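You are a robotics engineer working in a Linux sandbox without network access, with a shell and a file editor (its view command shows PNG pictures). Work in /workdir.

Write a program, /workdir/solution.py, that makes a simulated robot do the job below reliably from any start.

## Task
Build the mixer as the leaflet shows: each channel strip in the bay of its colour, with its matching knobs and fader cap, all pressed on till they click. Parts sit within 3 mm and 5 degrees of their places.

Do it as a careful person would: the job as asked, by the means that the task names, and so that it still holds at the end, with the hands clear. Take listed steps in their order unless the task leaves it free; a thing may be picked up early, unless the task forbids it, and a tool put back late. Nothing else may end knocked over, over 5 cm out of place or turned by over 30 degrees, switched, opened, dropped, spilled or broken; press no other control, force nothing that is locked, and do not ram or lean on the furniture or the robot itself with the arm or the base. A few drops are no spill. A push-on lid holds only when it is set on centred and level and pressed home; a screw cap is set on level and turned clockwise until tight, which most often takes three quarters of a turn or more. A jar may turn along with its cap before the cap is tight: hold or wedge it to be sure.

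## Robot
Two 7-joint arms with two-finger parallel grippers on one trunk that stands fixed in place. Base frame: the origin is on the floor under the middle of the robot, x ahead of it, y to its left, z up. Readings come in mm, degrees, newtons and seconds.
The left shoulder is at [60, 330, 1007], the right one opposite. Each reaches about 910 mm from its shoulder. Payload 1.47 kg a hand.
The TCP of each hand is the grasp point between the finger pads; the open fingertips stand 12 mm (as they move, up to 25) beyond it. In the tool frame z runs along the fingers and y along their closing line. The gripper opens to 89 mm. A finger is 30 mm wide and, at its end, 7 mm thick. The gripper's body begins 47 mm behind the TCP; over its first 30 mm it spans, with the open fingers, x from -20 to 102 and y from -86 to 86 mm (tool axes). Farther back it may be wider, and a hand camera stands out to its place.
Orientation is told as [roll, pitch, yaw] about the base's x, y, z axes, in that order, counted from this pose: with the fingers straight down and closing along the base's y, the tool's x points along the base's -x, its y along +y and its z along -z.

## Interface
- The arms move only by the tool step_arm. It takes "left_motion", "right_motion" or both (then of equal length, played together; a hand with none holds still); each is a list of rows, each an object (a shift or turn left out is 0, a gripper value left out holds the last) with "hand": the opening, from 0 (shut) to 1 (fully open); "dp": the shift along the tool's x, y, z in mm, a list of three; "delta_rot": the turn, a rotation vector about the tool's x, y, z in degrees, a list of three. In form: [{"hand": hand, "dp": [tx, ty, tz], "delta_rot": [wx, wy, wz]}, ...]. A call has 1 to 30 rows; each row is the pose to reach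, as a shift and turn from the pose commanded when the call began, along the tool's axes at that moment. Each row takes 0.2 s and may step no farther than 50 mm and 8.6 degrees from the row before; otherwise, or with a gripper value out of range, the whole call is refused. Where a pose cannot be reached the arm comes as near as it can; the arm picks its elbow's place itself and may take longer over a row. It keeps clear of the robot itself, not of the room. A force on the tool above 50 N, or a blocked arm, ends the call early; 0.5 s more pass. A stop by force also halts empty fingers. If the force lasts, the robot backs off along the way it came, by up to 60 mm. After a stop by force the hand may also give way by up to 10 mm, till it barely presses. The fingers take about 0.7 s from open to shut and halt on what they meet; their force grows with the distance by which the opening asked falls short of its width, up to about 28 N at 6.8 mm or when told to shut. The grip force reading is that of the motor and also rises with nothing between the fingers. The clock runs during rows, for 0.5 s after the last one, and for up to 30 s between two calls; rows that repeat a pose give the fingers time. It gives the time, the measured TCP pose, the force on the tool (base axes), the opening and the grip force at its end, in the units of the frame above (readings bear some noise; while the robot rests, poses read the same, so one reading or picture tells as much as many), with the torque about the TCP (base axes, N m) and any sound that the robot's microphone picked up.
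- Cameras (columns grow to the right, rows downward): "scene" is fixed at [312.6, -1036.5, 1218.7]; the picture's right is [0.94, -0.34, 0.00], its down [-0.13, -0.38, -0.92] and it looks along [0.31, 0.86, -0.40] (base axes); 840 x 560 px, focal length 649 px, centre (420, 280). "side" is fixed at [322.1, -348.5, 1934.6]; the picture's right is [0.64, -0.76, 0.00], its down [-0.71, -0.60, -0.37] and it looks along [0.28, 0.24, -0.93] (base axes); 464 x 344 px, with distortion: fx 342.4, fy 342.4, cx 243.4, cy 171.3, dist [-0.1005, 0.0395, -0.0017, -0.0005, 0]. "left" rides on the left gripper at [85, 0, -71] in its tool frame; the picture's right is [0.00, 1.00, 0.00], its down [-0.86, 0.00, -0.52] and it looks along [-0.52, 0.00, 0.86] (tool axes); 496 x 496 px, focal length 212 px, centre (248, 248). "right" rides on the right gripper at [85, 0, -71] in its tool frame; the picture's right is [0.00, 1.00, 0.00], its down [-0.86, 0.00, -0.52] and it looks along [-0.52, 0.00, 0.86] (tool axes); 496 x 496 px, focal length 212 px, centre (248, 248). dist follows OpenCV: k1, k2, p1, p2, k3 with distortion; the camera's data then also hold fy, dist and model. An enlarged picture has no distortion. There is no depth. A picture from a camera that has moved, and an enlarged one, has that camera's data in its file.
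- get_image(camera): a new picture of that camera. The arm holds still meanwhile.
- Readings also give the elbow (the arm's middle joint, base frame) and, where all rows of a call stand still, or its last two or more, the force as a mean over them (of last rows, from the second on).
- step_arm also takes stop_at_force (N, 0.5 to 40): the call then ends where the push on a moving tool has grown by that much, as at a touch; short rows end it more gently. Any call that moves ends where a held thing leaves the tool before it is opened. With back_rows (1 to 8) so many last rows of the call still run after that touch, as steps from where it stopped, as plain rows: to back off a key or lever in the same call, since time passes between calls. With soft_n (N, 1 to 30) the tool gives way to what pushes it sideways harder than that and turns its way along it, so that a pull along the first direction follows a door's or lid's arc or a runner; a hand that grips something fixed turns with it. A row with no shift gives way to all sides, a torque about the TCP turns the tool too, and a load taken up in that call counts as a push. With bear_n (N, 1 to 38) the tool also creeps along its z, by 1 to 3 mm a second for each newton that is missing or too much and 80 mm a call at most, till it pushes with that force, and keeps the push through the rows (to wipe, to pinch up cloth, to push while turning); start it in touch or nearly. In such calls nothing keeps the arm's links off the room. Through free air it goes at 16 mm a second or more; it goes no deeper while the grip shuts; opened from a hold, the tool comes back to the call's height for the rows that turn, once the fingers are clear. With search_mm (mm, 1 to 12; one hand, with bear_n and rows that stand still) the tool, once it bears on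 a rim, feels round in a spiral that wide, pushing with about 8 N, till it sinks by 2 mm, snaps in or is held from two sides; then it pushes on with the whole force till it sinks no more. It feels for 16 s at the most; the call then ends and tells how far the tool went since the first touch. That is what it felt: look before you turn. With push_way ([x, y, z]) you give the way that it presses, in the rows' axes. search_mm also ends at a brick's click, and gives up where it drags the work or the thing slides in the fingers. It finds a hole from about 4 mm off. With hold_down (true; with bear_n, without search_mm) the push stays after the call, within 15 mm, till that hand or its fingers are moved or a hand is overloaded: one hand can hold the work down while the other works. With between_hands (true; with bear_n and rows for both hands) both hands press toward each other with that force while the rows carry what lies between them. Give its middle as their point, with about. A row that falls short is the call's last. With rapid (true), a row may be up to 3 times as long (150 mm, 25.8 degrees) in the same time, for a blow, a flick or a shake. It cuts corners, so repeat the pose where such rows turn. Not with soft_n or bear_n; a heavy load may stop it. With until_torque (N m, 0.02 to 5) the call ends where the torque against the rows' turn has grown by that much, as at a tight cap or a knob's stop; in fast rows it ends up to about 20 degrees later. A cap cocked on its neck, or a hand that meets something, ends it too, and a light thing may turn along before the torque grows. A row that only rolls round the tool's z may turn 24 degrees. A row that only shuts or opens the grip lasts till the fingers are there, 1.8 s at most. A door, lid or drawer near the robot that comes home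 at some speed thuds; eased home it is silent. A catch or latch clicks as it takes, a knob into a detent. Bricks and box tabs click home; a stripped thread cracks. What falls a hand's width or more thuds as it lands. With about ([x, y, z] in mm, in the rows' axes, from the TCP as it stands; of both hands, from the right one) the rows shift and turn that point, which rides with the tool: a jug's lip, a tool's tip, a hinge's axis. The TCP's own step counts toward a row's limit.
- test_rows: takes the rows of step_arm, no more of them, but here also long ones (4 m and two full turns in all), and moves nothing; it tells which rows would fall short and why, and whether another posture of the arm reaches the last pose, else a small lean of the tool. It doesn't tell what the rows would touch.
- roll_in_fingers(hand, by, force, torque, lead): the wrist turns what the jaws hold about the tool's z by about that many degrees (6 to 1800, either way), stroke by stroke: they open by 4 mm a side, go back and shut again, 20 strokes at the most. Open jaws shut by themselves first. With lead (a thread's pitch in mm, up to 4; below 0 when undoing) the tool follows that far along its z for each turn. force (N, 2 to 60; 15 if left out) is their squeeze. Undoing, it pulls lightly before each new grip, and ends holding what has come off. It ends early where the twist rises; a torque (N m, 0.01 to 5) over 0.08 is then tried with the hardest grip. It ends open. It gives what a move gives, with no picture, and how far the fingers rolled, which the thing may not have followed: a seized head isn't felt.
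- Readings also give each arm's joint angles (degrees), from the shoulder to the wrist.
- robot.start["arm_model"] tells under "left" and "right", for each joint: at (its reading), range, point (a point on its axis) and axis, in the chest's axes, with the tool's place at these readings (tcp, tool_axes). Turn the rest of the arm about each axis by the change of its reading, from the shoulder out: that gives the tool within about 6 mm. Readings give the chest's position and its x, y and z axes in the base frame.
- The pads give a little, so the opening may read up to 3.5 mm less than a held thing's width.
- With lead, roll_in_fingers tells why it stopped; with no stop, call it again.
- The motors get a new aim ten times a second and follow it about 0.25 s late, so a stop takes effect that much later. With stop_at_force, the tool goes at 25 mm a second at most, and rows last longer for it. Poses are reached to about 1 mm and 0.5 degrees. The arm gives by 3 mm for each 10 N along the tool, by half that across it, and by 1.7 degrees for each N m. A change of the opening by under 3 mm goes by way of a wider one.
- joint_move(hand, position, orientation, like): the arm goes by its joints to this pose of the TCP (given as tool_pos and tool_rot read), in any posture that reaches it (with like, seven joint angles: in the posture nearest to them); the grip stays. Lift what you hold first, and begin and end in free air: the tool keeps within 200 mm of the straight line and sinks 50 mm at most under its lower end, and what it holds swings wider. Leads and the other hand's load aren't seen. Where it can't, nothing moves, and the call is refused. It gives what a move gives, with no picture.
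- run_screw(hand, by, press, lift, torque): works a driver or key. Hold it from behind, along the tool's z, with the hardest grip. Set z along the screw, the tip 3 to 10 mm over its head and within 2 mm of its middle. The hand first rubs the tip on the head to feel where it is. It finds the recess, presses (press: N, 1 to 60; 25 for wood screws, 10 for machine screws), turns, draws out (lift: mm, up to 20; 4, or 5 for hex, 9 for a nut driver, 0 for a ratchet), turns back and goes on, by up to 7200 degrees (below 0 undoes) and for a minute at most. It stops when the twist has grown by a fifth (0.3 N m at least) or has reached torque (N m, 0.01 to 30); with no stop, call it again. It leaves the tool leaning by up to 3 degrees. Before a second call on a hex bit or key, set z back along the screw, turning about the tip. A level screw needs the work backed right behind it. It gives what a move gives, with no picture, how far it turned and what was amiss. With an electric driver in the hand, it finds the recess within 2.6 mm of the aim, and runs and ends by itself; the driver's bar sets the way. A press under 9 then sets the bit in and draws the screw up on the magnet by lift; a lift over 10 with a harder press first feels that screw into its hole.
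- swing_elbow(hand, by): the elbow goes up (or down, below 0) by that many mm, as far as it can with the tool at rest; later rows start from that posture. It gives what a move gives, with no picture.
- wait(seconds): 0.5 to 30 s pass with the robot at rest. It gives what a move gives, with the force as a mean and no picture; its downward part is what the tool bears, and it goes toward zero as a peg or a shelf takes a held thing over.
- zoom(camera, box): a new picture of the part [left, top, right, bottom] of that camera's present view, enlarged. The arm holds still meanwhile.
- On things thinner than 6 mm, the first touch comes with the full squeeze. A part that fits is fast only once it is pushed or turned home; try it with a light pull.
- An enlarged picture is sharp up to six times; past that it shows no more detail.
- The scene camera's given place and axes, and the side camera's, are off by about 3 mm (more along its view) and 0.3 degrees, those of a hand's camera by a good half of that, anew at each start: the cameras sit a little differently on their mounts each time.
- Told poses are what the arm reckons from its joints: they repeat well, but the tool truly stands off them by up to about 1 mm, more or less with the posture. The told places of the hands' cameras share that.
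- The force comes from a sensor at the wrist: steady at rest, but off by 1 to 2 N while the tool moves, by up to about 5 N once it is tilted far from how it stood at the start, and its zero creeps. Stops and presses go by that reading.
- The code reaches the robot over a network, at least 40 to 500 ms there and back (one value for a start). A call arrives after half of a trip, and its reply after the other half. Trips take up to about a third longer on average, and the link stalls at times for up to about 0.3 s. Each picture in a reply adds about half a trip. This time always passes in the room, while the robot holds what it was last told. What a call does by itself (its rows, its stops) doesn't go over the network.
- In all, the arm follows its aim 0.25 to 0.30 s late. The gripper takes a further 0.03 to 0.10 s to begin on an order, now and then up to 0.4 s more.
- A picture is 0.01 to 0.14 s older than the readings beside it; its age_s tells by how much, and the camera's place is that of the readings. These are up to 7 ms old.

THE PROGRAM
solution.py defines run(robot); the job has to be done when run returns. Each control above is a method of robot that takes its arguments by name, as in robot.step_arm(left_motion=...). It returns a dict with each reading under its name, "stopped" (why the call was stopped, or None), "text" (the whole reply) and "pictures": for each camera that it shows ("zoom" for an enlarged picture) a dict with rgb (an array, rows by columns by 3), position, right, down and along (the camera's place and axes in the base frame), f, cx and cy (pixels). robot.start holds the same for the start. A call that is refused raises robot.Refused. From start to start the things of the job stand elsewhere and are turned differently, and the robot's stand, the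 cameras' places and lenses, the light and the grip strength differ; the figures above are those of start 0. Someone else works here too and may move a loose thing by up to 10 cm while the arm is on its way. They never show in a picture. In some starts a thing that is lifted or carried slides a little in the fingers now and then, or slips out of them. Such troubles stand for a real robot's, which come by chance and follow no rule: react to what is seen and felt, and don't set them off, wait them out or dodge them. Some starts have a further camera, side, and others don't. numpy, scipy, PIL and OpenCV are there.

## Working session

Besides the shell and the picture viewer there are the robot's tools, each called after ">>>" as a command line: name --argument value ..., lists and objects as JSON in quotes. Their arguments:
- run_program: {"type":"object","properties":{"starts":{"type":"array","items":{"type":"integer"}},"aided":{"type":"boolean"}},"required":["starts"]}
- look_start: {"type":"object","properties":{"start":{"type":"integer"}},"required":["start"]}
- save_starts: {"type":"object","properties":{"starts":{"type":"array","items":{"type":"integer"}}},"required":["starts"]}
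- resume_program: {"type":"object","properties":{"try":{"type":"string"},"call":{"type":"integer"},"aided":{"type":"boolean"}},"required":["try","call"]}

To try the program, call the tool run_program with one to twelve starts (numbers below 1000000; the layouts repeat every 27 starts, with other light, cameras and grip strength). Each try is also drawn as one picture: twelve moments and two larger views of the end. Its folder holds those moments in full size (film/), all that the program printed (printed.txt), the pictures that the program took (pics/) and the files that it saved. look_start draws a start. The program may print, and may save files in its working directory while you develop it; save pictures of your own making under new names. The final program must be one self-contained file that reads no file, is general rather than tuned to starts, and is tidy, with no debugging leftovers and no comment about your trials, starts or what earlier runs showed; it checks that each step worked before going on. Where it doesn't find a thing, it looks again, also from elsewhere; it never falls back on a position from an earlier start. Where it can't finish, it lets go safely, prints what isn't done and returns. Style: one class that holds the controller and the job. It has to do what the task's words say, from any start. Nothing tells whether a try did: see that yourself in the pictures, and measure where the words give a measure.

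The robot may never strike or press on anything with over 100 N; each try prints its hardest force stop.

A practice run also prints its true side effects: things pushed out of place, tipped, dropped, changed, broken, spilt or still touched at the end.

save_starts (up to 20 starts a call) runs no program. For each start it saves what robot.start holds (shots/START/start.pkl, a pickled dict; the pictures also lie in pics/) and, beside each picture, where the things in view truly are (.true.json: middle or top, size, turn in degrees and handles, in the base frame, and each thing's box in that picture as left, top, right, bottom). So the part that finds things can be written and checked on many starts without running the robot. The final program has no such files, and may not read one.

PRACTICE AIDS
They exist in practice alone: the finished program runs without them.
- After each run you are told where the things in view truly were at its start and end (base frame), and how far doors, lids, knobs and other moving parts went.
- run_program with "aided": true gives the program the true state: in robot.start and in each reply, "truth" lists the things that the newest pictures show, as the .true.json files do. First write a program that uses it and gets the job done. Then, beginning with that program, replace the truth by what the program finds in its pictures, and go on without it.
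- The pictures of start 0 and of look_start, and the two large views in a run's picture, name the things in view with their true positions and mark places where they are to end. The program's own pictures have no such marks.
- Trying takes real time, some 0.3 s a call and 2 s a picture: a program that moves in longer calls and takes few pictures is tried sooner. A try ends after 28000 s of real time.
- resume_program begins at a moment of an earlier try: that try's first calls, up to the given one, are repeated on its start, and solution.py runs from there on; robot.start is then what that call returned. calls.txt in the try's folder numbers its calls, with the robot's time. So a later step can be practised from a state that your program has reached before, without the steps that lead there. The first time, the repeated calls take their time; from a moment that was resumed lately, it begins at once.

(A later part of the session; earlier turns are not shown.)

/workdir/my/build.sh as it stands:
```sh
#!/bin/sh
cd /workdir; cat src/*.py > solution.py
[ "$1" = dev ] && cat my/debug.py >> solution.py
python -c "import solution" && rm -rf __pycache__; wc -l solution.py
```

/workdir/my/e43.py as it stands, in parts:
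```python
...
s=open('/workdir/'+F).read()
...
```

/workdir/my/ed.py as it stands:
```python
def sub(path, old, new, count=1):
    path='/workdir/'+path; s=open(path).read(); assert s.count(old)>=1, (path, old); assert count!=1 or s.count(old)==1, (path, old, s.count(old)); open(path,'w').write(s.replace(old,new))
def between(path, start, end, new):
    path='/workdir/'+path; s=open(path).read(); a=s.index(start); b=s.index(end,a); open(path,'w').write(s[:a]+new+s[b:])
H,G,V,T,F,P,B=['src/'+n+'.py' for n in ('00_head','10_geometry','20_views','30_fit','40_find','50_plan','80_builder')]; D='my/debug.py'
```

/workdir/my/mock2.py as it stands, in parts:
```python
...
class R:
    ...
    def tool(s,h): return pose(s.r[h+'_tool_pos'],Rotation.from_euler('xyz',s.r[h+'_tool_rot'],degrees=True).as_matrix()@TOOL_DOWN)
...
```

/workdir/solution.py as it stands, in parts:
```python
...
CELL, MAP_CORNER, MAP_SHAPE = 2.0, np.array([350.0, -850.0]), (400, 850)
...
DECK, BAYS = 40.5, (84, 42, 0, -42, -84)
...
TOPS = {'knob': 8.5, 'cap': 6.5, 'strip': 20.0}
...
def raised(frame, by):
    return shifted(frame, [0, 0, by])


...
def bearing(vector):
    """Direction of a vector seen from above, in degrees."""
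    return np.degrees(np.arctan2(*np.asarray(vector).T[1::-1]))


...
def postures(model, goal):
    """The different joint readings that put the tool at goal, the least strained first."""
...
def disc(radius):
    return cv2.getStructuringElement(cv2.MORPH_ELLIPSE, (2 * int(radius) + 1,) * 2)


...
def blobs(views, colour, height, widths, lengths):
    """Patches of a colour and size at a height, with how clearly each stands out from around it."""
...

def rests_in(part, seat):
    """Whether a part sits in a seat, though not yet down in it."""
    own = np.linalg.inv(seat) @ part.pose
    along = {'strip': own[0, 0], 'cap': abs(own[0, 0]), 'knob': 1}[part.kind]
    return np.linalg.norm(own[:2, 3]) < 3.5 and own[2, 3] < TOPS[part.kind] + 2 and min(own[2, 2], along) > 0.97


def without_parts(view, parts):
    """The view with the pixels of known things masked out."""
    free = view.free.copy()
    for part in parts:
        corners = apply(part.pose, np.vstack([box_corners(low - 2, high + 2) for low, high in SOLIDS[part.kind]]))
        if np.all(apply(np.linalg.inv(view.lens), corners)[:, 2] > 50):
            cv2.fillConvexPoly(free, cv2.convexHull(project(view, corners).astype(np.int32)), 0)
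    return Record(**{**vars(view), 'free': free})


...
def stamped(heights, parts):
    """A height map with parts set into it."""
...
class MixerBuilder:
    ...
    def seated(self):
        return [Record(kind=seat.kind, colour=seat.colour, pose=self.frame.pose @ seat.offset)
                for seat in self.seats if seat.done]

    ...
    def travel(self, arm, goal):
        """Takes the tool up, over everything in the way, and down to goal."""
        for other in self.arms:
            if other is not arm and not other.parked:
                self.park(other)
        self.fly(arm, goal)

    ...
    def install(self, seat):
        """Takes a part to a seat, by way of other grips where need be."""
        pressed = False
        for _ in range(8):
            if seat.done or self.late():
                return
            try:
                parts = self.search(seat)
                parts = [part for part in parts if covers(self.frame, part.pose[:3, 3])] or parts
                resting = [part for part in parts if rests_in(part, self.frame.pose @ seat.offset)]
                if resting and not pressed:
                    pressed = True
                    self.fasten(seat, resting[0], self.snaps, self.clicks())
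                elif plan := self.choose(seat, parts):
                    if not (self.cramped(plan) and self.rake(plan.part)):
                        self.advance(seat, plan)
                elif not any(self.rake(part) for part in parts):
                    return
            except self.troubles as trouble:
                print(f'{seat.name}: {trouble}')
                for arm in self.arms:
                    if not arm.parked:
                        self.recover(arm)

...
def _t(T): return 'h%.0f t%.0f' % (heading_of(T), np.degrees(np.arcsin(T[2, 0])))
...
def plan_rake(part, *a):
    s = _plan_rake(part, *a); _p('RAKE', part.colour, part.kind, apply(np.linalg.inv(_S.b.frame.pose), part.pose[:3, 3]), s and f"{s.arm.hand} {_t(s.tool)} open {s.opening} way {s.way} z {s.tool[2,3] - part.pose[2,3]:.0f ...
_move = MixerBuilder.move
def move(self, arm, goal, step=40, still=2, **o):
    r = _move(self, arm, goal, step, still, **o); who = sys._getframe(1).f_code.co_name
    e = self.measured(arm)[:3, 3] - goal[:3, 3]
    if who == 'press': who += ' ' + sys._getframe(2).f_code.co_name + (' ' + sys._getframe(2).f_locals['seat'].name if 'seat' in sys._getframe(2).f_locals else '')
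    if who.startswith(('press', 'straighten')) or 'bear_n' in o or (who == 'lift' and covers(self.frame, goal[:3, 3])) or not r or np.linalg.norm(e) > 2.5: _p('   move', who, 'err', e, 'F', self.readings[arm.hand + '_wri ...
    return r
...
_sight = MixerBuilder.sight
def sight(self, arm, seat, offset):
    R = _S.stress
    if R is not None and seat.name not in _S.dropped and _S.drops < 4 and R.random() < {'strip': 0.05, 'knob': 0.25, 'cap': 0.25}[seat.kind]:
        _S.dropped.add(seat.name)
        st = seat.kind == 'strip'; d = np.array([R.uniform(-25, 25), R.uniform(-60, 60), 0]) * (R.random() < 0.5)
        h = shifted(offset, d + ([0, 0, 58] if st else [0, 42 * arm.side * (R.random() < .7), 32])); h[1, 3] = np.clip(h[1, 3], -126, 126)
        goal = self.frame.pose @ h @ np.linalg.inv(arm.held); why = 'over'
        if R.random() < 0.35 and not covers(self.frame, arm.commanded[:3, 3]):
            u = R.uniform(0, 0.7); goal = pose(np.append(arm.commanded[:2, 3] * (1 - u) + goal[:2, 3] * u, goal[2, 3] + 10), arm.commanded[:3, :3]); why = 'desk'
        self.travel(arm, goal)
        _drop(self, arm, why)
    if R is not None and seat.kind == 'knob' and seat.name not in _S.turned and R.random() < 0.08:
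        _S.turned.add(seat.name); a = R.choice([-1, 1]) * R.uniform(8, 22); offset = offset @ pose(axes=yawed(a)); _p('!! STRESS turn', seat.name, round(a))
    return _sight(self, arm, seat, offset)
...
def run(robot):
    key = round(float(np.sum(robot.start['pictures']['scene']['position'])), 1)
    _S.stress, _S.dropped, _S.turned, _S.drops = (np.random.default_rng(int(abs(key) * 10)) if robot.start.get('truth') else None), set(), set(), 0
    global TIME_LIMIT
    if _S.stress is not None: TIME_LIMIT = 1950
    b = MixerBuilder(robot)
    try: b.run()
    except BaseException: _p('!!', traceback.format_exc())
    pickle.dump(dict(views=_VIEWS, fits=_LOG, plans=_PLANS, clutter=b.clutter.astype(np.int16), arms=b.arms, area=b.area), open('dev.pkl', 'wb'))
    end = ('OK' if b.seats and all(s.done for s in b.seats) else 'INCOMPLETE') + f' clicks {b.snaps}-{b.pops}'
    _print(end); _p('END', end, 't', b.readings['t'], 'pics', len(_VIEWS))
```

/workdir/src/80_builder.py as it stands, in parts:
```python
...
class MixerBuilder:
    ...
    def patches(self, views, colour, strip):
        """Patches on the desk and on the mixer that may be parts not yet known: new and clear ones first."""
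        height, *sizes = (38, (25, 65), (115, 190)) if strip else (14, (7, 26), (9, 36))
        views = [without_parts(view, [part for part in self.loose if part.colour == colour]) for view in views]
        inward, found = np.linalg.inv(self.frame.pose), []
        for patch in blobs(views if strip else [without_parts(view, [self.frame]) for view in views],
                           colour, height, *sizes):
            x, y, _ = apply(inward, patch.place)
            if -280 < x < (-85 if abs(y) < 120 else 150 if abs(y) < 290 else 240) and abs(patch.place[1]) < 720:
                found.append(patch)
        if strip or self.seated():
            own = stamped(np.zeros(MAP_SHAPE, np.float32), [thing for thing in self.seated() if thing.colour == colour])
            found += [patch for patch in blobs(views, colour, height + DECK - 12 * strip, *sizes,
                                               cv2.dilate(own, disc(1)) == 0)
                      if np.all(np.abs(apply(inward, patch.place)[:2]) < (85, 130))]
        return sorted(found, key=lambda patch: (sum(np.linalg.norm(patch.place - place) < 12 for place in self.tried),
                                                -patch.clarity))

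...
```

```bash
cd /workdir/my; python - <<'E'
from ed import *
between(F,"def rests_in","def without_parts",'''def rests_in(part, seat, pointing):
    """Whether a part sits in a seat, though not yet down in it; if pointing, a knob's pointer has to be right too."""
    own = np.linalg.inv(seat) @ part.pose
    along = {'strip': own[0, 0], 'cap': abs(own[0, 0]), 'knob': not pointing or abs(bearing(own[:3, 0])) < 4}[part.kind]
    return np.linalg.norm(own[:2, 3]) < 3.5 and own[2, 3] < TOPS[part.kind] + 2 and min(own[2, 2], along) > 0.97


''')
sub(B,"""        for _ in range(8):
            if seat.done""","""        for attempt in range(8):
            if seat.done""")
sub(B,"rests_in(part, self.frame.pose @ seat.offset)]","rests_in(part, self.frame.pose @ seat.offset, attempt < 5)]")
sub(B,'''            own = stamped(np.zeros(MAP_SHAPE, np.float32), [thing for thing in self.seated() if thing.colour == colour])
            found += [patch for patch in blobs(views, colour, height + DECK - 12 * strip, *sizes,
                                               cv2.dilate(own, disc(1)) == 0)
''','''            own = stamped(0 * self.clutter, [thing for thing in self.seated() if thing.colour == colour])
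            others = cv2.dilate(own, disc(1)) == 0
            found += [patch for patch in blobs(views, colour, height + DECK - 12 * strip, *sizes, others)
''')
sub(D,"_S.drops < 4 and R.random() < {'strip': 0.05, 'knob': 0.25, 'cap': 0.25}[seat.kind]:","_S.drops < 2 + (seat.kind == 'cap') and R.random() < {'strip': 0.0, 'knob': 0.3, 'cap': 0.3}[seat.kind]:")
between(D,"        if R.random() < 0.35 and not covers","        self.travel(arm, goal)","""        if R.random() < 0.45:
            h[:3, 3] = R.uniform(10, 70), R.uniform(-165, -132), 50; goal = self.frame.pose @ h @ np.linalg.inv(arm.held); why = 'alley'
            if not postures(arm, raised(goal, 20)): return _sight(self, arm, seat, offset)
""")
sub(D,"R.random() < 0.08:","R.random() < 0.0:")
sub(D,"TIME_LIMIT = 1950","TIME_LIMIT = 1750")
sub(D,"{_t(s.tool)} open","{_t(s.tool)} r{np.degrees(np.arcsin(s.tool[2, 1])):.0f} open")
sub(D,"if who.startswith(('press', 'straighten')) or","if who.startswith(('press', 'straighten')) or sys._getframe(2).f_code.co_name == 'rake' or")
E
cd ..; sh my/build.sh; python my/lint.py; awk 'length>120' solution.py; sh my/build.sh dev; cd my; timeout 400 python mock2.py 3 s; grep -E '!!|RAKE|cramped True' /tmp/mock/log.txt | cut -c1-170 | head -20; rm -rf src_026; cp -r ../src src_026
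```

```text
1730 solution.py
unused globals {'run'}
undefined attrs set()
unused {'run', '__init__'}
1846 solution.py
OK clicks 22-2
[146] !! STRESS drop over red knob [808.2 -73.3  87.9] in frame [75.3 25.6 46. ]
[146] !! red rear knob: the part is not in the fingers as it should be
[211] !! STRESS drop over green knob [ 807.  -172.1   87.9] in frame [ 73.9 -73.2  46. ]
[211] !! green rear knob: the part is not in the fingers as it should be
[326] RAKE yellow knob [-186.2 -452.9  -35.6] right h-60 t50 r0 open 8 way [ 18.5 -32.1   0. ] z 23 cost 9.2
[578] !! The mixer is built.
```

>>> run_program --starts '[487,488,489,491,493,494,496,497,498,500,501,505]' --aided true

```text
start 487: the program ran to its end; ended at 1276 s after 799 calls; force stops 0; side effects: none; picture: runs/026_start487/film.png
truly, at the start (base frame, mm): channel strip middle [690.0, 147.0, 793.0], turned -92.0 degrees; mixer knob middle [758.0, -263.0, 768.0], turned -92.0 degrees; mixer knob middle [631.0, -159.0, 768.0], turned 111.0 degrees; fader cap middle [598.0, -430.0, 771.0], turned 80.0 degrees; channel strip middle [635.0, 367.0, 793.0], turned 77.0 degrees; mixer knob middle [799.0, -527.0, 768.0], turned -174.0 degrees; mixer knob middle [628.0, -486.0, 776.0], turned -147.0 degrees; fader cap middle [646.0, -640.0, 766.0], turned -121.0 degrees; channel strip middle [708.0, 70.0, 793.0], turned 97.0 degrees; mixer knob middle [702.0, -619.0, 768.0], turned -61.0 degrees; mixer knob middle [696.0, -520.0, 776.0], turned 119.0 degrees; fader cap middle [583.0, -590.0, 766.0], turned 147.0 degrees; channel strip middle [695.0, 273.0, 793.0], turned -92.0 degrees; mixer knob middle [572.0, -530.0, 768.0], turned 145.0 degrees; mixer knob middle [692.0, -344.0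, 776.0], turned -57.0 degrees; fader cap middle [605.0, -19.0, 766.0], turned 130.0 degrees
truly, at the end (base frame, mm): channel strip middle [790.0, -16.0, 793.0], turned -90.0 degrees; mixer knob middle [848.0, -16.0, 815.0], turned -88.0 degrees; mixer knob middle [811.0, -16.0, 815.0], turned -89.0 degrees; fader cap middle [750.0, -16.0, 815.0], turned 90.0 degrees; channel strip middle [790.0, -58.0, 793.0], turned -90.0 degrees; mixer knob middle [811.0, -58.0, 815.0], turned -91.0 degrees; mixer knob middle [848.0, -58.0, 815.0], turned -90.0 degrees; fader cap middle [750.0, -58.0, 815.0], turned -90.0 degrees; channel strip middle [790.0, -100.0, 793.0], turned -90.0 degrees; mixer knob middle [848.0, -100.0, 815.0], turned -91.0 degrees; mixer knob middle [811.0, -100.0, 815.0], turned -91.0 degrees; fader cap middle [750.0, -100.0, 814.0], turned 89.0 degrees; channel strip middle [790.0, -142.0, 793.0], turned -90.0 degrees; mixer knob middle [811.0, -142.0, 815.0], turned -87.0 degrees; mixer knob middle [848.0, -142.0, 815.0], turned -90.0 degrees; fader cap middle [750.0, -142.0, 815.0], turned 90.0 degrees
OK clicks 24-4

start 488: the program ran to its end; ended at 1729 s after 1040 calls; force stops 0; side effects: none; picture: runs/026_start488/film.png
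truly, at the start (base frame, mm): channel strip middle [638.0, 152.0, 793.0], turned -92.0 degrees; mixer knob middle [768.0, -501.0, 768.0], turned 148.0 degrees; mixer knob middle [616.0, -575.0, 768.0], turned -170.0 degrees; fader cap middle [735.0, -347.0, 771.0], turned 39.0 degrees; channel strip middle [645.0, 371.0, 793.0], turned -109.0 degrees; mixer knob middle [572.0, -590.0, 768.0], turned -117.0 degrees; mixer knob middle [726.0, -587.0, 768.0], turned 72.0 degrees; fader cap middle [514.0, -496.0, 766.0], turned -169.0 degrees; channel strip middle [636.0, 89.0, 793.0], turned -92.0 degrees; mixer knob middle [558.0, -476.0, 776.0], turned -163.0 degrees; mixer knob middle [727.0, -281.0, 768.0], turned -54.0 degrees; fader cap middle [602.0, -234.0, 766.0], turned 159.0 degrees; channel strip middle [681.0, 276.0, 793.0], turned -95.0 degrees; mixer knob middle [865.0, -518.0, 768.0], turned -173.0 degrees; mixer knob middle [538.0, -166.0, 768.0], turned -145.0 degrees; fader cap middle [606.0, -19.0, 766.0], turned -156.0 degrees
truly, at the end (base frame, mm): channel strip middle [741.0, -13.0, 793.0], turned -89.0 degrees; mixer knob middle [799.0, -13.0, 815.0], turned -90.0 degrees; mixer knob middle [762.0, -13.0, 815.0], turned -90.0 degrees; fader cap middle [701.0, -14.0, 815.0], turned 91.0 degrees; channel strip middle [741.0, -55.0, 793.0], turned -89.0 degrees; mixer knob middle [799.0, -54.0, 815.0], turned -89.0 degrees; mixer knob middle [762.0, -55.0, 815.0], turned -89.0 degrees; fader cap middle [701.0, -56.0, 815.0], turned -90.0 degrees; channel strip middle [742.0, -97.0, 793.0], turned -89.0 degrees; mixer knob middle [763.0, -97.0, 815.0], turned -87.0 degrees; mixer knob middle [800.0, -96.0, 815.0], turned -87.0 degrees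; fader cap middle [702.0, -98.0, 815.0], turned 90.0 degrees; channel strip middle [742.0, -139.0, 793.0], turned -89.0 degrees; mixer knob middle [763.0, -139.0, 815.0], turned -88.0 degrees; mixer knob middle [800.0, -138.0, 815.0], turned -88.0 degrees; fader cap middle [702.0, -140.0, 815.0], turned -90.0 degrees
OK clicks 22-2

start 489: the program ran to its end; ended at 1759 s after 1126 calls; force stops 0; side effects: none; picture: runs/026_start489/film.png
truly, at the start (base frame, mm): channel strip middle [638.0, 196.0, 793.0], turned -88.0 degrees; mixer knob middle [568.0, -150.0, 768.0], turned -109.0 degrees; mixer knob middle [579.0, -437.0, 776.0], turned -82.0 degrees; fader cap middle [518.0, -531.0, 766.0], turned 1.0 degrees; channel strip middle [689.0, 462.0, 790.0], turned 17.0 degrees; mixer knob middle [752.0, -323.0, 768.0], turned -90.0 degrees; mixer knob middle [762.0, -202.0, 768.0], turned 86.0 degrees; fader cap middle [653.0, -480.0, 774.0], turned -105.0 degrees; channel strip middle [569.0, 71.0, 791.0], turned 25.0 degrees; mixer knob middle [618.0, -191.0, 768.0], turned 128.0 degrees; mixer knob middle [743.0, -406.0, 768.0], turned -115.0 degrees; fader cap middle [697.0, -251.0, 774.0], turned 153.0 degrees; channel strip middle [634.0, 322.0, 793.0], turned -88.0 degrees; mixer knob middle [704.0, -302.0, 776.0], turned -84.0 degrees; mixer knob middle [562.0, -48.0, 768.0], turned 70.0 degrees; fader cap middle [659.0, -325.0, 774.0], turned 140.0 degrees
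truly, at the end (base frame, mm): channel strip middle [740.0, 34.0, 793.0], turned -90.0 degrees; mixer knob middle [798.0, 34.0, 815.0], turned -88.0 degrees; mixer knob middle [761.0, 34.0, 815.0], turned -88.0 degrees; fader cap middle [700.0, 34.0, 815.0], turned 89.0 degrees; channel strip middle [740.0, -8.0, 793.0], turned -90.0 degrees; mixer knob middle [761.0, -8.0, 815.0], turned -91.0 degrees; mixer knob middle [798.0, -8.0, 815.0], turned -89.0 degrees; fader cap middle [700.0, -8.0, 815.0], turned -91.0 degrees; channel strip middle [740.0, -50.0, 793.0], turned -90.0 degrees; mixer knob middle [761.0, -50.0, 815.0], turned -88.0 degrees; mixer knob middle [798.0, -50.0, 815.0], turned -87.0 degrees; fader cap middle [627.0, -320.0, 775.0], turned 48.0 degrees; channel strip middle [740.0, -92.0, 793.0], turned -90.0 degrees; mixer knob middle [798.0, -92.0, 815.0], turned -90.0 degrees; mixer knob middle [761.0, -92.0, 815.0], turned -91.0 degrees; fader cap middle [700.0, -92.0, 815.0], turned 89.0 degrees
INCOMPLETE clicks 23-4

start 491: the program ran to its end; ended at 1806 s after 997 calls; force stops 0; side effects: none; picture: runs/026_start491/film.png
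truly, at the start (base frame, mm): channel strip middle [642.0, 212.0, 793.0], turned -90.0 degrees; mixer knob middle [529.0, -290.0, 768.0], turned 162.0 degrees; mixer knob middle [608.0, -437.0, 776.0], turned 161.0 degrees; fader cap middle [875.0, -475.0, 766.0], turned -59.0 degrees; channel strip middle [657.0, 453.0, 789.0], turned 88.0 degrees; mixer knob middle [635.0, -517.0, 768.0], turned -56.0 degrees; mixer knob middle [723.0, -528.0, 768.0], turned 163.0 degrees; fader cap middle [829.0, -473.0, 766.0], turned -153.0 degrees; channel strip middle [748.0, 137.0, 792.0], turned -104.0 degrees; mixer knob middle [596.0, -294.0, 776.0], turned 73.0 degrees; mixer knob middle [574.0, -564.0, 768.0], turned -122.0 degrees; fader cap middle [505.0, -372.0, 766.0], turned -1.0 degrees; channel strip middle [642.0, 338.0, 793.0], turned -90.0 degrees; mixer knob middle [537.0, -465.0, 768.0], turned 83.0 degrees; mixer knob middle [539.0, -136.0, 768.0], turned 167.0 degrees; fader cap middle [572.0, -46.0, 766.0], turned 116.0 degrees
truly, at the end (base frame, mm): channel strip middle [740.0, 34.0, 793.0], turned -90.0 degrees; mixer knob middle [761.0, 34.0, 815.0], turned -89.0 degrees; mixer knob middle [798.0, 34.0, 815.0], turned -89.0 degrees; fader cap middle [700.0, 34.0, 815.0], turned -91.0 degrees; channel strip middle [740.0, -8.0, 793.0], turned -90.0 degrees; mixer knob middle [761.0, -8.0, 815.0], turned -88.0 degrees; mixer knob middle [798.0, -8.0, 815.0], turned -90.0 degrees; fader cap middle [700.0, -8.0, 815.0], turned -90.0 degrees; channel strip middle [740.0, -50.0, 793.0], turned -90.0 degrees; mixer knob middle [761.0, -50.0, 815.0], turned -89.0 degrees; mixer knob middle [798.0, -50.0, 815.0], turned -90.0 degrees; fader cap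 middle [505.0, -372.0, 766.0], turned -1.0 degrees; channel strip middle [740.0, -92.0, 793.0], turned -90.0 degrees; mixer knob middle [761.0, -92.0, 815.0], turned -89.0 degrees; mixer knob middle [798.0, -92.0, 815.0], turned -89.0 degrees; fader cap middle [572.0, -46.0, 766.0], turned 116.0 degrees
INCOMPLETE clicks 18-1

start 493: the program ran to its end; ended at 1527 s after 924 calls; force stops 0; side effects: none; picture: runs/026_start493/film.png
truly, at the start (base frame, mm): channel strip middle [790.0, 175.0, 793.0], turned -85.0 degrees; mixer knob middle [628.0, -164.0, 768.0], turned 9.0 degrees; mixer knob middle [644.0, -112.0, 768.0], turned -95.0 degrees; fader cap middle [701.0, -476.0, 774.0], turned -75.0 degrees; channel strip middle [630.0, 461.0, 790.0], turned -126.0 degrees; mixer knob middle [760.0, -223.0, 768.0], turned -93.0 degrees; mixer knob middle [591.0, -377.0, 768.0], turned -97.0 degrees; fader cap middle [652.0, -216.0, 766.0], turned 99.0 degrees; channel strip middle [627.0, 12.0, 785.0], turned -162.0 degrees; mixer knob middle [722.0, -206.0, 768.0], turned 14.0 degrees; mixer knob middle [590.0, -104.0, 768.0], turned -103.0 degrees; fader cap middle [590.0, -463.0, 767.0], turned -22.0 degrees; channel strip middle [692.0, 338.0, 793.0], turned -90.0 degrees; mixer knob middle [579.0, -275.0, 768.0], turned 168.0 degrees; mixer knob middle [689.0, -539.0, 768.0], turned 14.0 degrees; fader cap middle [793.0, -294.0, 766.0], turned 61.0 degrees
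truly, at the end (base frame, mm): channel strip middle [790.0, 34.0, 793.0], turned -90.0 degrees; mixer knob middle [811.0, 34.0, 815.0], turned -90.0 degrees; mixer knob middle [848.0, 34.0, 815.0], turned -90.0 degrees; fader cap middle [750.0, 34.0, 815.0], turned -90.0 degrees; channel strip middle [790.0, -8.0, 793.0], turned -90.0 degrees; mixer knob middle [848.0, -8.0, 815.0], turned -91.0 degrees; mixer knob middle [811.0, -8.0, 815.0], turned -89.0 degrees; fader cap middle [750.0, -8.0, 815.0], turned 90.0 degrees; channel strip middle [790.0, -50.0, 793.0], turned -90.0 degrees; mixer knob middle [811.0, -50.0, 815.0], turned -89.0 degrees; mixer knob middle [848.0, -50.0, 815.0], turned -90.0 degrees; fader cap middle [750.0, -50.0, 815.0], turned -90.0 degrees; channel strip middle [790.0, -92.0, 793.0], turned -90.0 degrees; mixer knob middle [848.0, -92.0, 815.0], turned -88.0 degrees; mixer knob middle [811.0, -92.0, 815.0], turned -91.0 degrees; fader cap middle [750.0, -92.0, 815.0], turned 90.0 degrees
OK clicks 24-4

start 494: the program ran to its end; ended at 1770 s after 967 calls; force stops 0; side effects: none; picture: runs/026_start494/film.png
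truly, at the start (base frame, mm): channel strip middle [689.0, 202.0, 793.0], turned -93.0 degrees; mixer knob middle [584.0, -492.0, 768.0], turned 108.0 degrees; mixer knob middle [679.0, -594.0, 768.0], turned -94.0 degrees; fader cap middle [768.0, -511.0, 771.0], turned -18.0 degrees; channel strip middle [689.0, 511.0, 785.0], turned 69.0 degrees; mixer knob middle [607.0, -205.0, 768.0], turned 19.0 degrees; mixer knob middle [806.0, -486.0, 768.0], turned 82.0 degrees; fader cap middle [717.0, -263.0, 774.0], turned -39.0 degrees; channel strip middle [631.0, 135.0, 793.0], turned 94.0 degrees; mixer knob middle [649.0, -523.0, 768.0], turned 133.0 degrees; mixer knob middle [575.0, -401.0, 768.0], turned 122.0 degrees; fader cap middle [584.0, -359.0, 766.0], turned 133.0 degrees; channel strip middle [696.0, 328.0, 793.0], turned -93.0 degrees; mixer knob middle [687.0, -203.0, 768.0], turned 37.0 degrees; mixer knob middle [588.0, -237.0, 768.0], turned -125.0 degrees; fader cap middle [608.0, -62.0, 766.0], turned 72.0 degrees
truly, at the end (base frame, mm): channel strip middle [790.0, 34.0, 793.0], turned -90.0 degrees; mixer knob middle [811.0, 34.0, 815.0], turned -89.0 degrees; mixer knob middle [848.0, 34.0, 815.0], turned -90.0 degrees; fader cap middle [750.0, 34.0, 815.0], turned 90.0 degrees; channel strip middle [790.0, -8.0, 793.0], turned -90.0 degrees; mixer knob middle [811.0, -8.0, 815.0], turned -87.0 degrees; mixer knob middle [848.0, -8.0, 815.0], turned -91.0 degrees; fader cap middle [679.0, 156.0, 774.0], turned 85.0 degrees; channel strip middle [790.0, -50.0, 793.0], turned -90.0 degrees; mixer knob middle [848.0, -50.0, 815.0], turned -88.0 degrees; mixer knob middle [811.0, -50.0, 815.0], turned -91.0 degrees; fader cap middle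 [584.0, -359.0, 766.0], turned 133.0 degrees; channel strip middle [790.0, -92.0, 793.0], turned -90.0 degrees; mixer knob middle [848.0, -92.0, 815.0], turned -90.0 degrees; mixer knob middle [811.0, -92.0, 815.0], turned -88.0 degrees; fader cap middle [608.0, -62.0, 766.0], turned 72.0 degrees
INCOMPLETE clicks 17-1

start 496: the program ran to its end; ended at 1377 s after 850 calls; force stops 0; side effects: none; picture: runs/026_start496/film.png
truly, at the start (base frame, mm): channel strip middle [629.0, 230.0, 793.0], turned -92.0 degrees; mixer knob middle [532.0, -501.0, 768.0], turned 11.0 degrees; mixer knob middle [552.0, 7.0, 768.0], turned -32.0 degrees; fader cap middle [699.0, -579.0, 766.0], turned 5.0 degrees; channel strip middle [611.0, 499.0, 789.0], turned -48.0 degrees; mixer knob middle [595.0, 27.0, 768.0], turned -165.0 degrees; mixer knob middle [840.0, -484.0, 768.0], turned -14.0 degrees; fader cap middle [696.0, -222.0, 766.0], turned 63.0 degrees; channel strip middle [699.0, 146.0, 793.0], turned -93.0 degrees; mixer knob middle [595.0, -181.0, 768.0], turned 174.0 degrees; mixer knob middle [678.0, -320.0, 776.0], turned -152.0 degrees; fader cap middle [610.0, -530.0, 766.0], turned -110.0 degrees; channel strip middle [633.0, 356.0, 793.0], turned -92.0 degrees; mixer knob middle [671.0, -536.0, 768.0], turned -153.0 degrees; mixer knob middle [704.0, -418.0, 776.0], turned -146.0 degrees; fader cap middle [754.0, -485.0, 766.0], turned -83.0 degrees
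truly, at the end (base frame, mm): channel strip middle [740.0, 34.0, 793.0], turned -90.0 degrees; mixer knob middle [761.0, 34.0, 815.0], turned -89.0 degrees; mixer knob middle [798.0, 34.0, 815.0], turned -89.0 degrees; fader cap middle [700.0, 34.0, 815.0], turned 90.0 degrees; channel strip middle [740.0, -8.0, 793.0], turned -90.0 degrees; mixer knob middle [798.0, -8.0, 815.0], turned -89.0 degrees; mixer knob middle [761.0, -8.0, 815.0], turned -90.0 degrees; fader cap middle [700.0, -8.0, 814.0], turned 90.0 degrees; channel strip middle [740.0, -50.0, 793.0], turned -90.0 degrees; mixer knob middle [761.0, -50.0, 815.0], turned -87.0 degrees; mixer knob middle [798.0, -50.0, 815.0], turned -90.0 degrees; fader cap middle [700.0, -50.0, 815.0], turned -90.0 degrees; channel strip middle [740.0, -92.0, 793.0], turned -90.0 degrees; mixer knob middle [798.0, -92.0, 815.0], turned -91.0 degrees; mixer knob middle [761.0, -92.0, 815.0], turned -90.0 degrees; fader cap middle [700.0, -92.0, 815.0], turned -90.0 degrees
OK clicks 23-3

start 497: the program ran to its end; ended at 1682 s after 993 calls; force stops 0; side effects: none; picture: runs/026_start497/film.png
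truly, at the start (base frame, mm): channel strip middle [679.0, 173.0, 793.0], turned 82.0 degrees; mixer knob middle [818.0, -200.0, 768.0], turned 61.0 degrees; mixer knob middle [574.0, -238.0, 768.0], turned 129.0 degrees; fader cap middle [611.0, -548.0, 766.0], turned 64.0 degrees; channel strip middle [652.0, 488.0, 789.0], turned 11.0 degrees; mixer knob middle [710.0, -529.0, 768.0], turned 139.0 degrees; mixer knob middle [690.0, -610.0, 768.0], turned 96.0 degrees; fader cap middle [756.0, -396.0, 774.0], turned 148.0 degrees; channel strip middle [638.0, -10.0, 785.0], turned -10.0 degrees; mixer knob middle [673.0, -521.0, 768.0], turned -6.0 degrees; mixer knob middle [576.0, -153.0, 768.0], turned -31.0 degrees; fader cap middle [587.0, -402.0, 766.0], turned 84.0 degrees; channel strip middle [677.0, 340.0, 793.0], turned -90.0 degrees; mixer knob middle [581.0, -283.0, 768.0], turned 7.0 degrees; mixer knob middle [644.0, -204.0, 768.0], turned 65.0 degrees; fader cap middle [771.0, -522.0, 766.0], turned -145.0 degrees
truly, at the end (base frame, mm): channel strip middle [790.0, 34.0, 793.0], turned -90.0 degrees; mixer knob middle [811.0, 34.0, 815.0], turned -91.0 degrees; mixer knob middle [848.0, 34.0, 815.0], turned -90.0 degrees; fader cap middle [750.0, 34.0, 815.0], turned 90.0 degrees; channel strip middle [790.0, -8.0, 793.0], turned -90.0 degrees; mixer knob middle [848.0, -8.0, 815.0], turned -89.0 degrees; mixer knob middle [811.0, -8.0, 815.0], turned -89.0 degrees; fader cap middle [750.0, -8.0, 815.0], turned 90.0 degrees; channel strip middle [790.0, -50.0, 793.0], turned -90.0 degrees; mixer knob middle [811.0, -50.0, 815.0], turned -89.0 degrees; mixer knob middle [848.0, -50.0, 815.0], turned -90.0 degrees; fader cap middle [750.0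, -50.0, 815.0], turned 90.0 degrees; channel strip middle [790.0, -92.0, 793.0], turned -90.0 degrees; mixer knob middle [848.0, -92.0, 815.0], turned -90.0 degrees; mixer knob middle [811.0, -92.0, 815.0], turned -89.0 degrees; fader cap middle [750.0, -92.0, 815.0], turned -90.0 degrees
OK clicks 24-4

start 498: the program ran to its end; ended at 1349 s after 830 calls; force stops 0; side effects: none; picture: runs/026_start498/film.png
truly, at the start (base frame, mm): channel strip middle [621.0, 176.0, 793.0], turned -98.0 degrees; mixer knob middle [725.0, -577.0, 768.0], turned -66.0 degrees; mixer knob middle [657.0, -354.0, 776.0], turned -72.0 degrees; fader cap middle [583.0, -490.0, 774.0], turned 32.0 degrees; channel strip middle [696.0, 384.0, 793.0], turned -85.0 degrees; mixer knob middle [535.0, -268.0, 768.0], turned -107.0 degrees; mixer knob middle [545.0, -554.0, 768.0], turned -62.0 degrees; fader cap middle [759.0, -508.0, 766.0], turned 173.0 degrees; channel strip middle [612.0, 114.0, 793.0], turned -98.0 degrees; mixer knob middle [641.0, -591.0, 768.0], turned -85.0 degrees; mixer knob middle [596.0, -248.0, 768.0], turned 154.0 degrees; fader cap middle [574.0, 24.0, 766.0], turned -131.0 degrees; channel strip middle [638.0, 301.0, 793.0], turned -98.0 degrees; mixer knob middle [611.0, -634.0, 768.0], turned 87.0 degrees; mixer knob middle [713.0, -272.0, 768.0], turned 37.0 degrees; fader cap middle [519.0, -516.0, 766.0], turned 52.0 degrees
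truly, at the end (base frame, mm): channel strip middle [740.0, -16.0, 793.0], turned -90.0 degrees; mixer knob middle [761.0, -16.0, 815.0], turned -89.0 degrees; mixer knob middle [798.0, -16.0, 815.0], turned -91.0 degrees; fader cap middle [700.0, -16.0, 815.0], turned 90.0 degrees; channel strip middle [740.0, -58.0, 793.0], turned -90.0 degrees; mixer knob middle [798.0, -58.0, 815.0], turned -91.0 degrees; mixer knob middle [761.0, -58.0, 815.0], turned -89.0 degrees; fader cap middle [700.0, -58.0, 815.0], turned -90.0 degrees; channel strip middle [740.0, -100.0, 793.0], turned -90.0 degrees; mixer knob middle [761.0, -100.0, 815.0], turned -90.0 degrees; mixer knob middle [798.0, -100.0, 815.0], turned -89.0 degrees; fader cap middle [700.0, -100.0, 815.0], turned -91.0 degrees; channel strip middle [740.0, -142.0, 793.0], turned -90.0 degrees; mixer knob middle [761.0, -142.0, 815.0], turned -90.0 degrees; mixer knob middle [798.0, -142.0, 815.0], turned -89.0 degrees; fader cap middle [700.0, -142.0, 814.0], turned 90.0 degrees
OK clicks 21-1

start 500: the program ran to its end; ended at 1250 s after 768 calls; force stops 0; side effects: none; picture: runs/026_start500/film.png
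truly, at the start (base frame, mm): channel strip middle [617.0, 201.0, 793.0], turned -91.0 degrees; mixer knob middle [521.0, -282.0, 768.0], turned -5.0 degrees; mixer knob middle [703.0, -583.0, 768.0], turned 80.0 degrees; fader cap middle [602.0, -78.0, 766.0], turned -162.0 degrees; channel strip middle [624.0, 476.0, 789.0], turned 1.0 degrees; mixer knob middle [536.0, -336.0, 768.0], turned 22.0 degrees; mixer knob middle [686.0, -226.0, 768.0], turned 122.0 degrees; fader cap middle [552.0, -388.0, 773.0], turned -130.0 degrees; channel strip middle [616.0, 138.0, 793.0], turned -91.0 degrees; mixer knob middle [741.0, -224.0, 768.0], turned 68.0 degrees; mixer knob middle [715.0, -371.0, 776.0], turned -77.0 degrees; fader cap middle [749.0, -324.0, 766.0], turned -168.0 degrees; channel strip middle [618.0, 327.0, 793.0], turned -91.0 degrees; mixer knob middle [674.0, -317.0, 776.0], turned -110.0 degrees; mixer knob middle [623.0, -474.0, 776.0], turned -66.0 degrees; fader cap middle [548.0, -6.0, 766.0], turned 65.0 degrees
truly, at the end (base frame, mm): channel strip middle [740.0, 34.0, 793.0], turned -90.0 degrees; mixer knob middle [798.0, 34.0, 815.0], turned -90.0 degrees; mixer knob middle [761.0, 34.0, 815.0], turned -88.0 degrees; fader cap middle [700.0, 34.0, 815.0], turned -89.0 degrees; channel strip middle [740.0, -8.0, 793.0], turned -90.0 degrees; mixer knob middle [798.0, -8.0, 815.0], turned -90.0 degrees; mixer knob middle [761.0, -8.0, 815.0], turned -88.0 degrees; fader cap middle [700.0, -8.0, 815.0], turned -90.0 degrees; channel strip middle [740.0, -50.0, 793.0], turned -90.0 degrees; mixer knob middle [761.0, -50.0, 815.0], turned -90.0 degrees; mixer knob middle [798.0, -50.0, 815.0], turned -91.0 degrees; fader cap middle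 [700.0, -50.0, 815.0], turned -90.0 degrees; channel strip middle [740.0, -92.0, 793.0], turned -90.0 degrees; mixer knob middle [761.0, -92.0, 815.0], turned -89.0 degrees; mixer knob middle [798.0, -92.0, 815.0], turned -91.0 degrees; fader cap middle [700.0, -92.0, 815.0], turned 90.0 degrees
OK clicks 24-4

start 501: the program ran to its end; ended at 1367 s after 793 calls; force stops 0; side effects: none; picture: runs/026_start501/film.png
truly, at the start (base frame, mm): channel strip middle [632.0, 235.0, 793.0], turned -94.0 degrees; mixer knob middle [728.0, -202.0, 768.0], turned 65.0 degrees; mixer knob middle [534.0, -73.0, 768.0], turned -161.0 degrees; fader cap middle [832.0, -458.0, 766.0], turned 75.0 degrees; channel strip middle [585.0, 477.0, 791.0], turned -116.0 degrees; mixer knob middle [746.0, -256.0, 768.0], turned -74.0 degrees; mixer knob middle [601.0, -500.0, 776.0], turned -49.0 degrees; fader cap middle [569.0, -579.0, 766.0], turned 8.0 degrees; channel strip middle [628.0, 172.0, 793.0], turned -94.0 degrees; mixer knob middle [666.0, -481.0, 776.0], turned -146.0 degrees; mixer knob middle [669.0, -578.0, 768.0], turned -28.0 degrees; fader cap middle [746.0, -464.0, 766.0], turned 152.0 degrees; channel strip middle [640.0, 361.0, 793.0], turned -94.0 degrees; mixer knob middle [555.0, -237.0, 768.0], turned -51.0 degrees; mixer knob middle [762.0, -322.0, 768.0], turned -91.0 degrees; fader cap middle [703.0, -383.0, 774.0], turned 36.0 degrees
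truly, at the end (base frame, mm): channel strip middle [740.0, 34.0, 793.0], turned -90.0 degrees; mixer knob middle [798.0, 34.0, 815.0], turned -90.0 degrees; mixer knob middle [761.0, 34.0, 815.0], turned -89.0 degrees; fader cap middle [700.0, 34.0, 815.0], turned 89.0 degrees; channel strip middle [740.0, -8.0, 793.0], turned -90.0 degrees; mixer knob middle [761.0, -8.0, 815.0], turned -89.0 degrees; mixer knob middle [798.0, -8.0, 815.0], turned -91.0 degrees; fader cap middle [700.0, -8.0, 815.0], turned 90.0 degrees; channel strip middle [740.0, -50.0, 793.0], turned -90.0 degrees; mixer knob middle [798.0, -50.0, 815.0], turned -92.0 degrees; mixer knob middle [761.0, -50.0, 815.0], turned -90.0 degrees; fader cap middle [700.0, -50.0, 815.0], turned 90.0 degrees; channel strip middle [740.0, -92.0, 793.0], turned -90.0 degrees; mixer knob middle [798.0, -92.0, 815.0], turned -89.0 degrees; mixer knob middle [761.0, -92.0, 815.0], turned -89.0 degrees; fader cap middle [700.0, -92.0, 815.0], turned 90.0 degrees
OK clicks 24-4

start 505: the program ran to its end; ended at 1729 s after 1028 calls; force stops 0; side effects: none; picture: runs/026_start505/film.png
truly, at the start (base frame, mm): channel strip middle [661.0, 191.0, 793.0], turned -91.0 degrees; mixer knob middle [611.0, -157.0, 768.0], turned -89.0 degrees; mixer knob middle [598.0, -385.0, 768.0], turned 92.0 degrees; fader cap middle [615.0, -37.0, 766.0], turned 167.0 degrees; channel strip middle [705.0, 462.0, 779.0], turned -86.0 degrees; mixer knob middle [899.0, -494.0, 768.0], turned 82.0 degrees; mixer knob middle [856.0, -493.0, 768.0], turned -111.0 degrees; fader cap middle [599.0, -338.0, 767.0], turned 177.0 degrees; channel strip middle [660.0, 128.0, 793.0], turned -91.0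 degrees; mixer knob middle [756.0, -199.0, 768.0], turned -48.0 degrees; mixer knob middle [665.0, -343.0, 776.0], turned 134.0 degrees; fader cap middle [661.0, -557.0, 766.0], turned -157.0 degrees; channel strip middle [664.0, 317.0, 793.0], turned -91.0 degrees; mixer knob middle [769.0, -533.0, 768.0], turned -168.0 degrees; mixer knob middle [650.0, -75.0, 768.0], turned 180.0 degrees; fader cap middle [565.0, -360.0, 766.0], turned -152.0 degrees
truly, at the end (base frame, mm): channel strip middle [790.0, 34.0, 793.0], turned -90.0 degrees; mixer knob middle [848.0, 34.0, 815.0], turned -90.0 degrees; mixer knob middle [811.0, 34.0, 815.0], turned -89.0 degrees; fader cap middle [750.0, 34.0, 815.0], turned -90.0 degrees; channel strip middle [790.0, -8.0, 793.0], turned -90.0 degrees; mixer knob middle [811.0, -8.0, 815.0], turned -89.0 degrees; mixer knob middle [848.0, -8.0, 815.0], turned -89.0 degrees; fader cap middle [750.0, -8.0, 815.0], turned -90.0 degrees; channel strip middle [790.0, -50.0, 793.0], turned -90.0 degrees; mixer knob middle [811.0, -50.0, 815.0], turned -90.0 degrees; mixer knob middle [848.0, -50.0, 815.0], turned -89.0 degrees; fader cap middle [750.0, -50.0, 815.0], turned -90.0 degrees; channel strip middle [790.0, -92.0, 793.0], turned -90.0 degrees; mixer knob middle [900.0, -220.0, 768.0], turned 94.0 degrees; mixer knob middle [848.0, -92.0, 815.0], turned -88.0 degrees; fader cap middle [750.0, -92.0, 815.0], turned -90.0 degrees
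INCOMPLETE clicks 21-2
```

```bash
cd /workdir; for s in 487 488 489 491 493 494 496 497 498 500 501 505; do echo "== $s"; grep -E '!!|RAKE|END' runs/026_start$s/log.txt | awk '/STRESS drop/{print; getline; next}1' | sed 's/  */ /g; s/the part is not in the fingers as it should be/SLIP/' | cut -c1-130 | head -30; done
```

```text
== 487
[234] !! yellow strip: SLIP
[513] !! STRESS drop over red knob [802.1 -40.9 87.2] in frame [18.8 58.5 46. ]
[715] !! STRESS drop over green cap [ 778.3 -160.6 87.5] in frame [ -5.2 -61.1 46.2]
[799] !! The mixer is built.
[799] END OK clicks 24-4 t 1276.4 pics 134
== 488
[395] !! STRESS drop alley green knob [ 727.8 -252.6 91.5] in frame [ -5.2 -151.5 50.8]
[583] !! yellow front knob: the part is no longer where it was
[641] !! green front knob: the right arm did not get there
[751] !! red fader cap: the part is no longer where it was
[764] !! red fader cap: the fingers met something
[772] RAKE red cap [ 5.3 -245. -30. ] right h60 t60 r0 open 8 way [ 0. 72.9 0. ] z 26 cost 14.4
[800] RAKE red cap [ 26.9 -213.7 -33.9] right h60 t54 r20 open 8 way [ -0. -180. 0.] z 24 cost 25.5
[805] !! red fader cap: the fingers met something
[814] RAKE red cap [ 27.1 -213.8 -34.1] right h60 t54 r20 open 8 way [ -0. -180. 0.] z 24 cost 26.1
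[819] !! red fader cap: the fingers met something
[828] RAKE red cap [ 27.1 -213.7 -34.6] right h60 t54 r20 open 8 way [ -0. -180. 0.] z 24 cost 30.1
[833] !! red fader cap: the fingers met something
[842] RAKE red cap [ 26.9 -213.9 -34.1] right h60 t54 r20 open 8 way [ -0. -180. 0.] z 24 cost 34.1
[847] !! red fader cap: the fingers met something
[856] RAKE red cap [ 26.9 -213.6 -34.3] right h60 t54 r20 open 8 way [ -0. -180. 0.] z 24 cost 38.1
[863] !! red fader cap: the right arm did not get there
[1040] !! The mixer is built.
[1040] END OK clicks 22-2 t 1729.3 pics 184
== 489
[264] !! blue strip: SLIP
[342] !! STRESS drop alley yellow knob [ 741.2 -218.2 90.6] in frame [ 10. -168. 50.1]
[598] !! STRESS drop over blue knob [ 739.1 -139.1 86.7] in frame [ 7.1 -88.2 45.9]
[659] !! blue front knob: SLIP
[786] !! STRESS drop over green cap [701.7 -91.2 86.8] in frame [-29.7 -41. 46.1]
[809] RAKE green cap [ 22. -68.6 13.7] left h-60 t60 r0 open 0 way [-79.2 -45.7 0. ] z 30 cost 16.7
[1125] !! Not done: green fader cap.
[1125] END INCOMPLETE clicks 23-4 t 1758.8 pics 189
== 491
[564] !! blue front knob: SLIP
[604] !! STRESS drop over blue knob [ 764.7 -156.6 86.6] in frame [ 34.5 -105.7 45.8]
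[612] RAKE blue knob [ 49.2 -133.1 -31.9] right h-40 t19 r-20 open 0 way [-177.3 -31.3 0. ] z 26 cost 12.0
[639] RAKE blue knob [ 17.3 -127.6 -32.6] right h-40 t19 r-20 open 0 way [-141.4 -24.9 0. ] z 30 cost 18.5
[666] RAKE blue knob [ -44.7 -127.5 -32.9] right h-40 t19 r-20 open 0 way [-112.8 -19.9 0. ] z 30 cost 18.2
[828] !! STRESS drop alley red cap [ 787. -196.2 90.5] in frame [ 56.6 -145.5 49.8]
[836] RAKE red cap [ 45. -130.3 -34.1] right h0 t46 r-20 open 0 way [-180. 0. 0.] z 28 cost 17.1
[892] RAKE red cap [ 19.7 -130.2 -33.9] right h20 t54 r-20 open 0 way [-141.4 -24.9 0. ] z 26 cost 17.0
[919] RAKE red cap [ -62.5 -130.2 -34. ] right h20 t54 r-20 open 0 way [-72.9 0. 0. ] z 26 cost 11.8
[993] !! Not done: green fader cap, blue fader cap, white fader cap.
[993] END INCOMPLETE clicks 18-1 t 1806.3 pics 187
== 493
[163] !! While looking for a white part: the place is out of the left arm's reach
[346] !! STRESS drop over yellow knob [834.7 -66.1 87.7] in frame [ 52.6 -15.2 46.2]
[623] !! STRESS drop alley blue knob [ 793.7 -213.8 91.7] in frame [ 9.5 -163.6 50.2]
[646] RAKE blue knob [ 19.1 -210.2 -34.1] right h60 t60 r0 open 0 way [-37.4 44.6 0. ] z 30 cost 19.9
[689] !! blue front knob: SLIP
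[759] !! STRESS drop over red cap [745.5 -26.2 87.6] in frame [-38.3 23.9 46.4]
[924] !! The mixer is built.
[924] END OK clicks 24-4 t 1526.8 pics 153
== 494
[362] !! STRESS drop over red knob [856.6 6.3 87.2] in frame [76.1 55.3 46.1]
[370] RAKE red knob [75.2 58.8 11.2] left h-20 t60 r0 open 0 way [-143.6 0. 0. ] z 30 cost 15.1
[400] RAKE red knob [74. 59.3 11. ] right h20 t60 r0 open 0 way [-143.6 0. 0. ] z 29 cost 14.9
[476] !! STRESS drop alley yellow knob [ 835.7 -203.8 90.8] in frame [ 56.2 -154.7 50. ]
[664] RAKE yellow knob [ 8.9 -133.5 -33.2] right h0 t33 r-20 open 0 way [-143.6 0. 0. ] z 27 cost 10.6
[678] RAKE yellow knob [ -37.1 -130.9 -32.8] right h-20 t19 r-20 open 0 way [-91.4 0. 0. ] z 26 cost 10.2
[912] !! STRESS drop over yellow cap [759.4 -2.3 86.8] in frame [-20.9 48. 45.9]
[967] !! Not done: yellow fader cap, green fader cap, blue fader cap, white fader cap.
[967] END INCOMPLETE clicks 17-1 t 1769.7 pics 167
== 496
[381] !! blue rear knob: SLIP
[446] !! STRESS drop alley white knob [ 760.9 -214.9 91.5] in frame [ 27.5 -166.7 49.9]
[493] !! STRESS drop over red knob [746.1 -6.4 88.2] in frame [12.5 42. 46.5]
[752] !! STRESS drop alley yellow cap [ 743.9 -223.5 91.2] in frame [ 10.5 -175.1 49.8]
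[850] !! The mixer is built.
[850] END OK clicks 23-3 t 1377.0 pics 156
== 497
[152] !! While looking for a white part: the place is out of the left arm's reach
[175] !! green strip: SLIP
[350] !! STRESS drop over red knob [851.6 -8.6 88.3] in frame [68.1 41.1 46. ]
[358] RAKE red knob [75.4 60.3 11.7] left h-20 t60 r0 open 0 way [-143.6 0. 0. ] z 29 cost 14.8
[394] RAKE red knob [58.5 61. 10.9] left h20 t46 r20 open 8 way [-58.2 0. 0. ] z 29 cost 11.7
[583] !! red front knob: the fingers met something
[654] !! STRESS drop over yellow knob [838.4 -94.8 87. ] in frame [ 55.3 -45.6 45.7]
[770] !! STRESS drop over red cap [754.7 40.1 86.6] in frame [-29.2 88.5 45.9]
[993] !! The mixer is built.
[993] END OK clicks 24-4 t 1682.3 pics 164
== 498
[515] !! STRESS drop alley green knob [ 759.3 -269.2 91.4] in frame [ 27.6 -167.6 50.2]
[603] !! STRESS drop over blue knob [ 740.6 -189.9 86.4] in frame [ 8.8 -88.1 45.7]
[829] !! The mixer is built.
[829] END OK clicks 21-1 t 1349.0 pics 143
== 500
[651] !! STRESS drop over yellow cap [700.3 -50.4 87.6] in frame [-32.7 -0.2 46.2]
[768] !! The mixer is built.
[768] END OK clicks 24-4 t 1249.7 pics 132
== 501
[306] !! STRESS drop over red knob [785.8 88.2 87.2] in frame [ 53.7 138.6 45.9]
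[573] !! STRESS drop over green knob [759.9 -62.3 87. ] in frame [ 29.8 -12.9 46. ]
[793] !! The mixer is built.
[793] END OK clicks 24-4 t 1367.0 pics 134
== 505
[156] !! While looking for a white part: the place is out of the left arm's reach
[400] !! STRESS drop alley blue knob [ 842.7 -208.5 90.2] in frame [ 62.2 -157.1 49.5]
[463] !! STRESS drop alley white knob [ 846.3 -207.3 90.5] in frame [ 65.8 -155.7 49.9]
[632] RAKE blue knob [ 117.4 -170.2 -32.9] None
[638] !! white front knob: the part is no longer where it was
[646] RAKE white knob [ 56.9 -142.1 -33.3] right h-40 t33 r-20 open 8 way [-180. 0. 0.] z 31 cost 12.8
[673] RAKE white knob [ 32.4 -138.8 -33.3] right h0 t46 r-20 open 8 way [-180. 0. 0.] z 26 cost 12.6
[686] RAKE white knob [ -16.9 -133.6 -33.2] right h-40 t19 r-20 open 0 way [-114.6 0. 0. ] z 26 cost 10.2
[699] RAKE white knob [ -52.8 -131.4 -34. ] right h-20 t19 r-20 open 0 way [-114.6 0. 0. ] z 26 cost 10.3
[726] RAKE white knob [-105.7 -117.5 -33.1] right h-40 t46 r-20 open 8 way [-23.8 28.4 0. ] z 26 cost 8.9
[783] RAKE blue knob [ 117.4 -170.2 -32.9] None
[903] !! STRESS drop over green cap [741.9 -72.8 87.1] in frame [-38.8 -21.6 46. ]
[1028] !! Not done: blue front knob.
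[1028] END INCOMPLETE clicks 21-2 t 1728.7 pics 179
```

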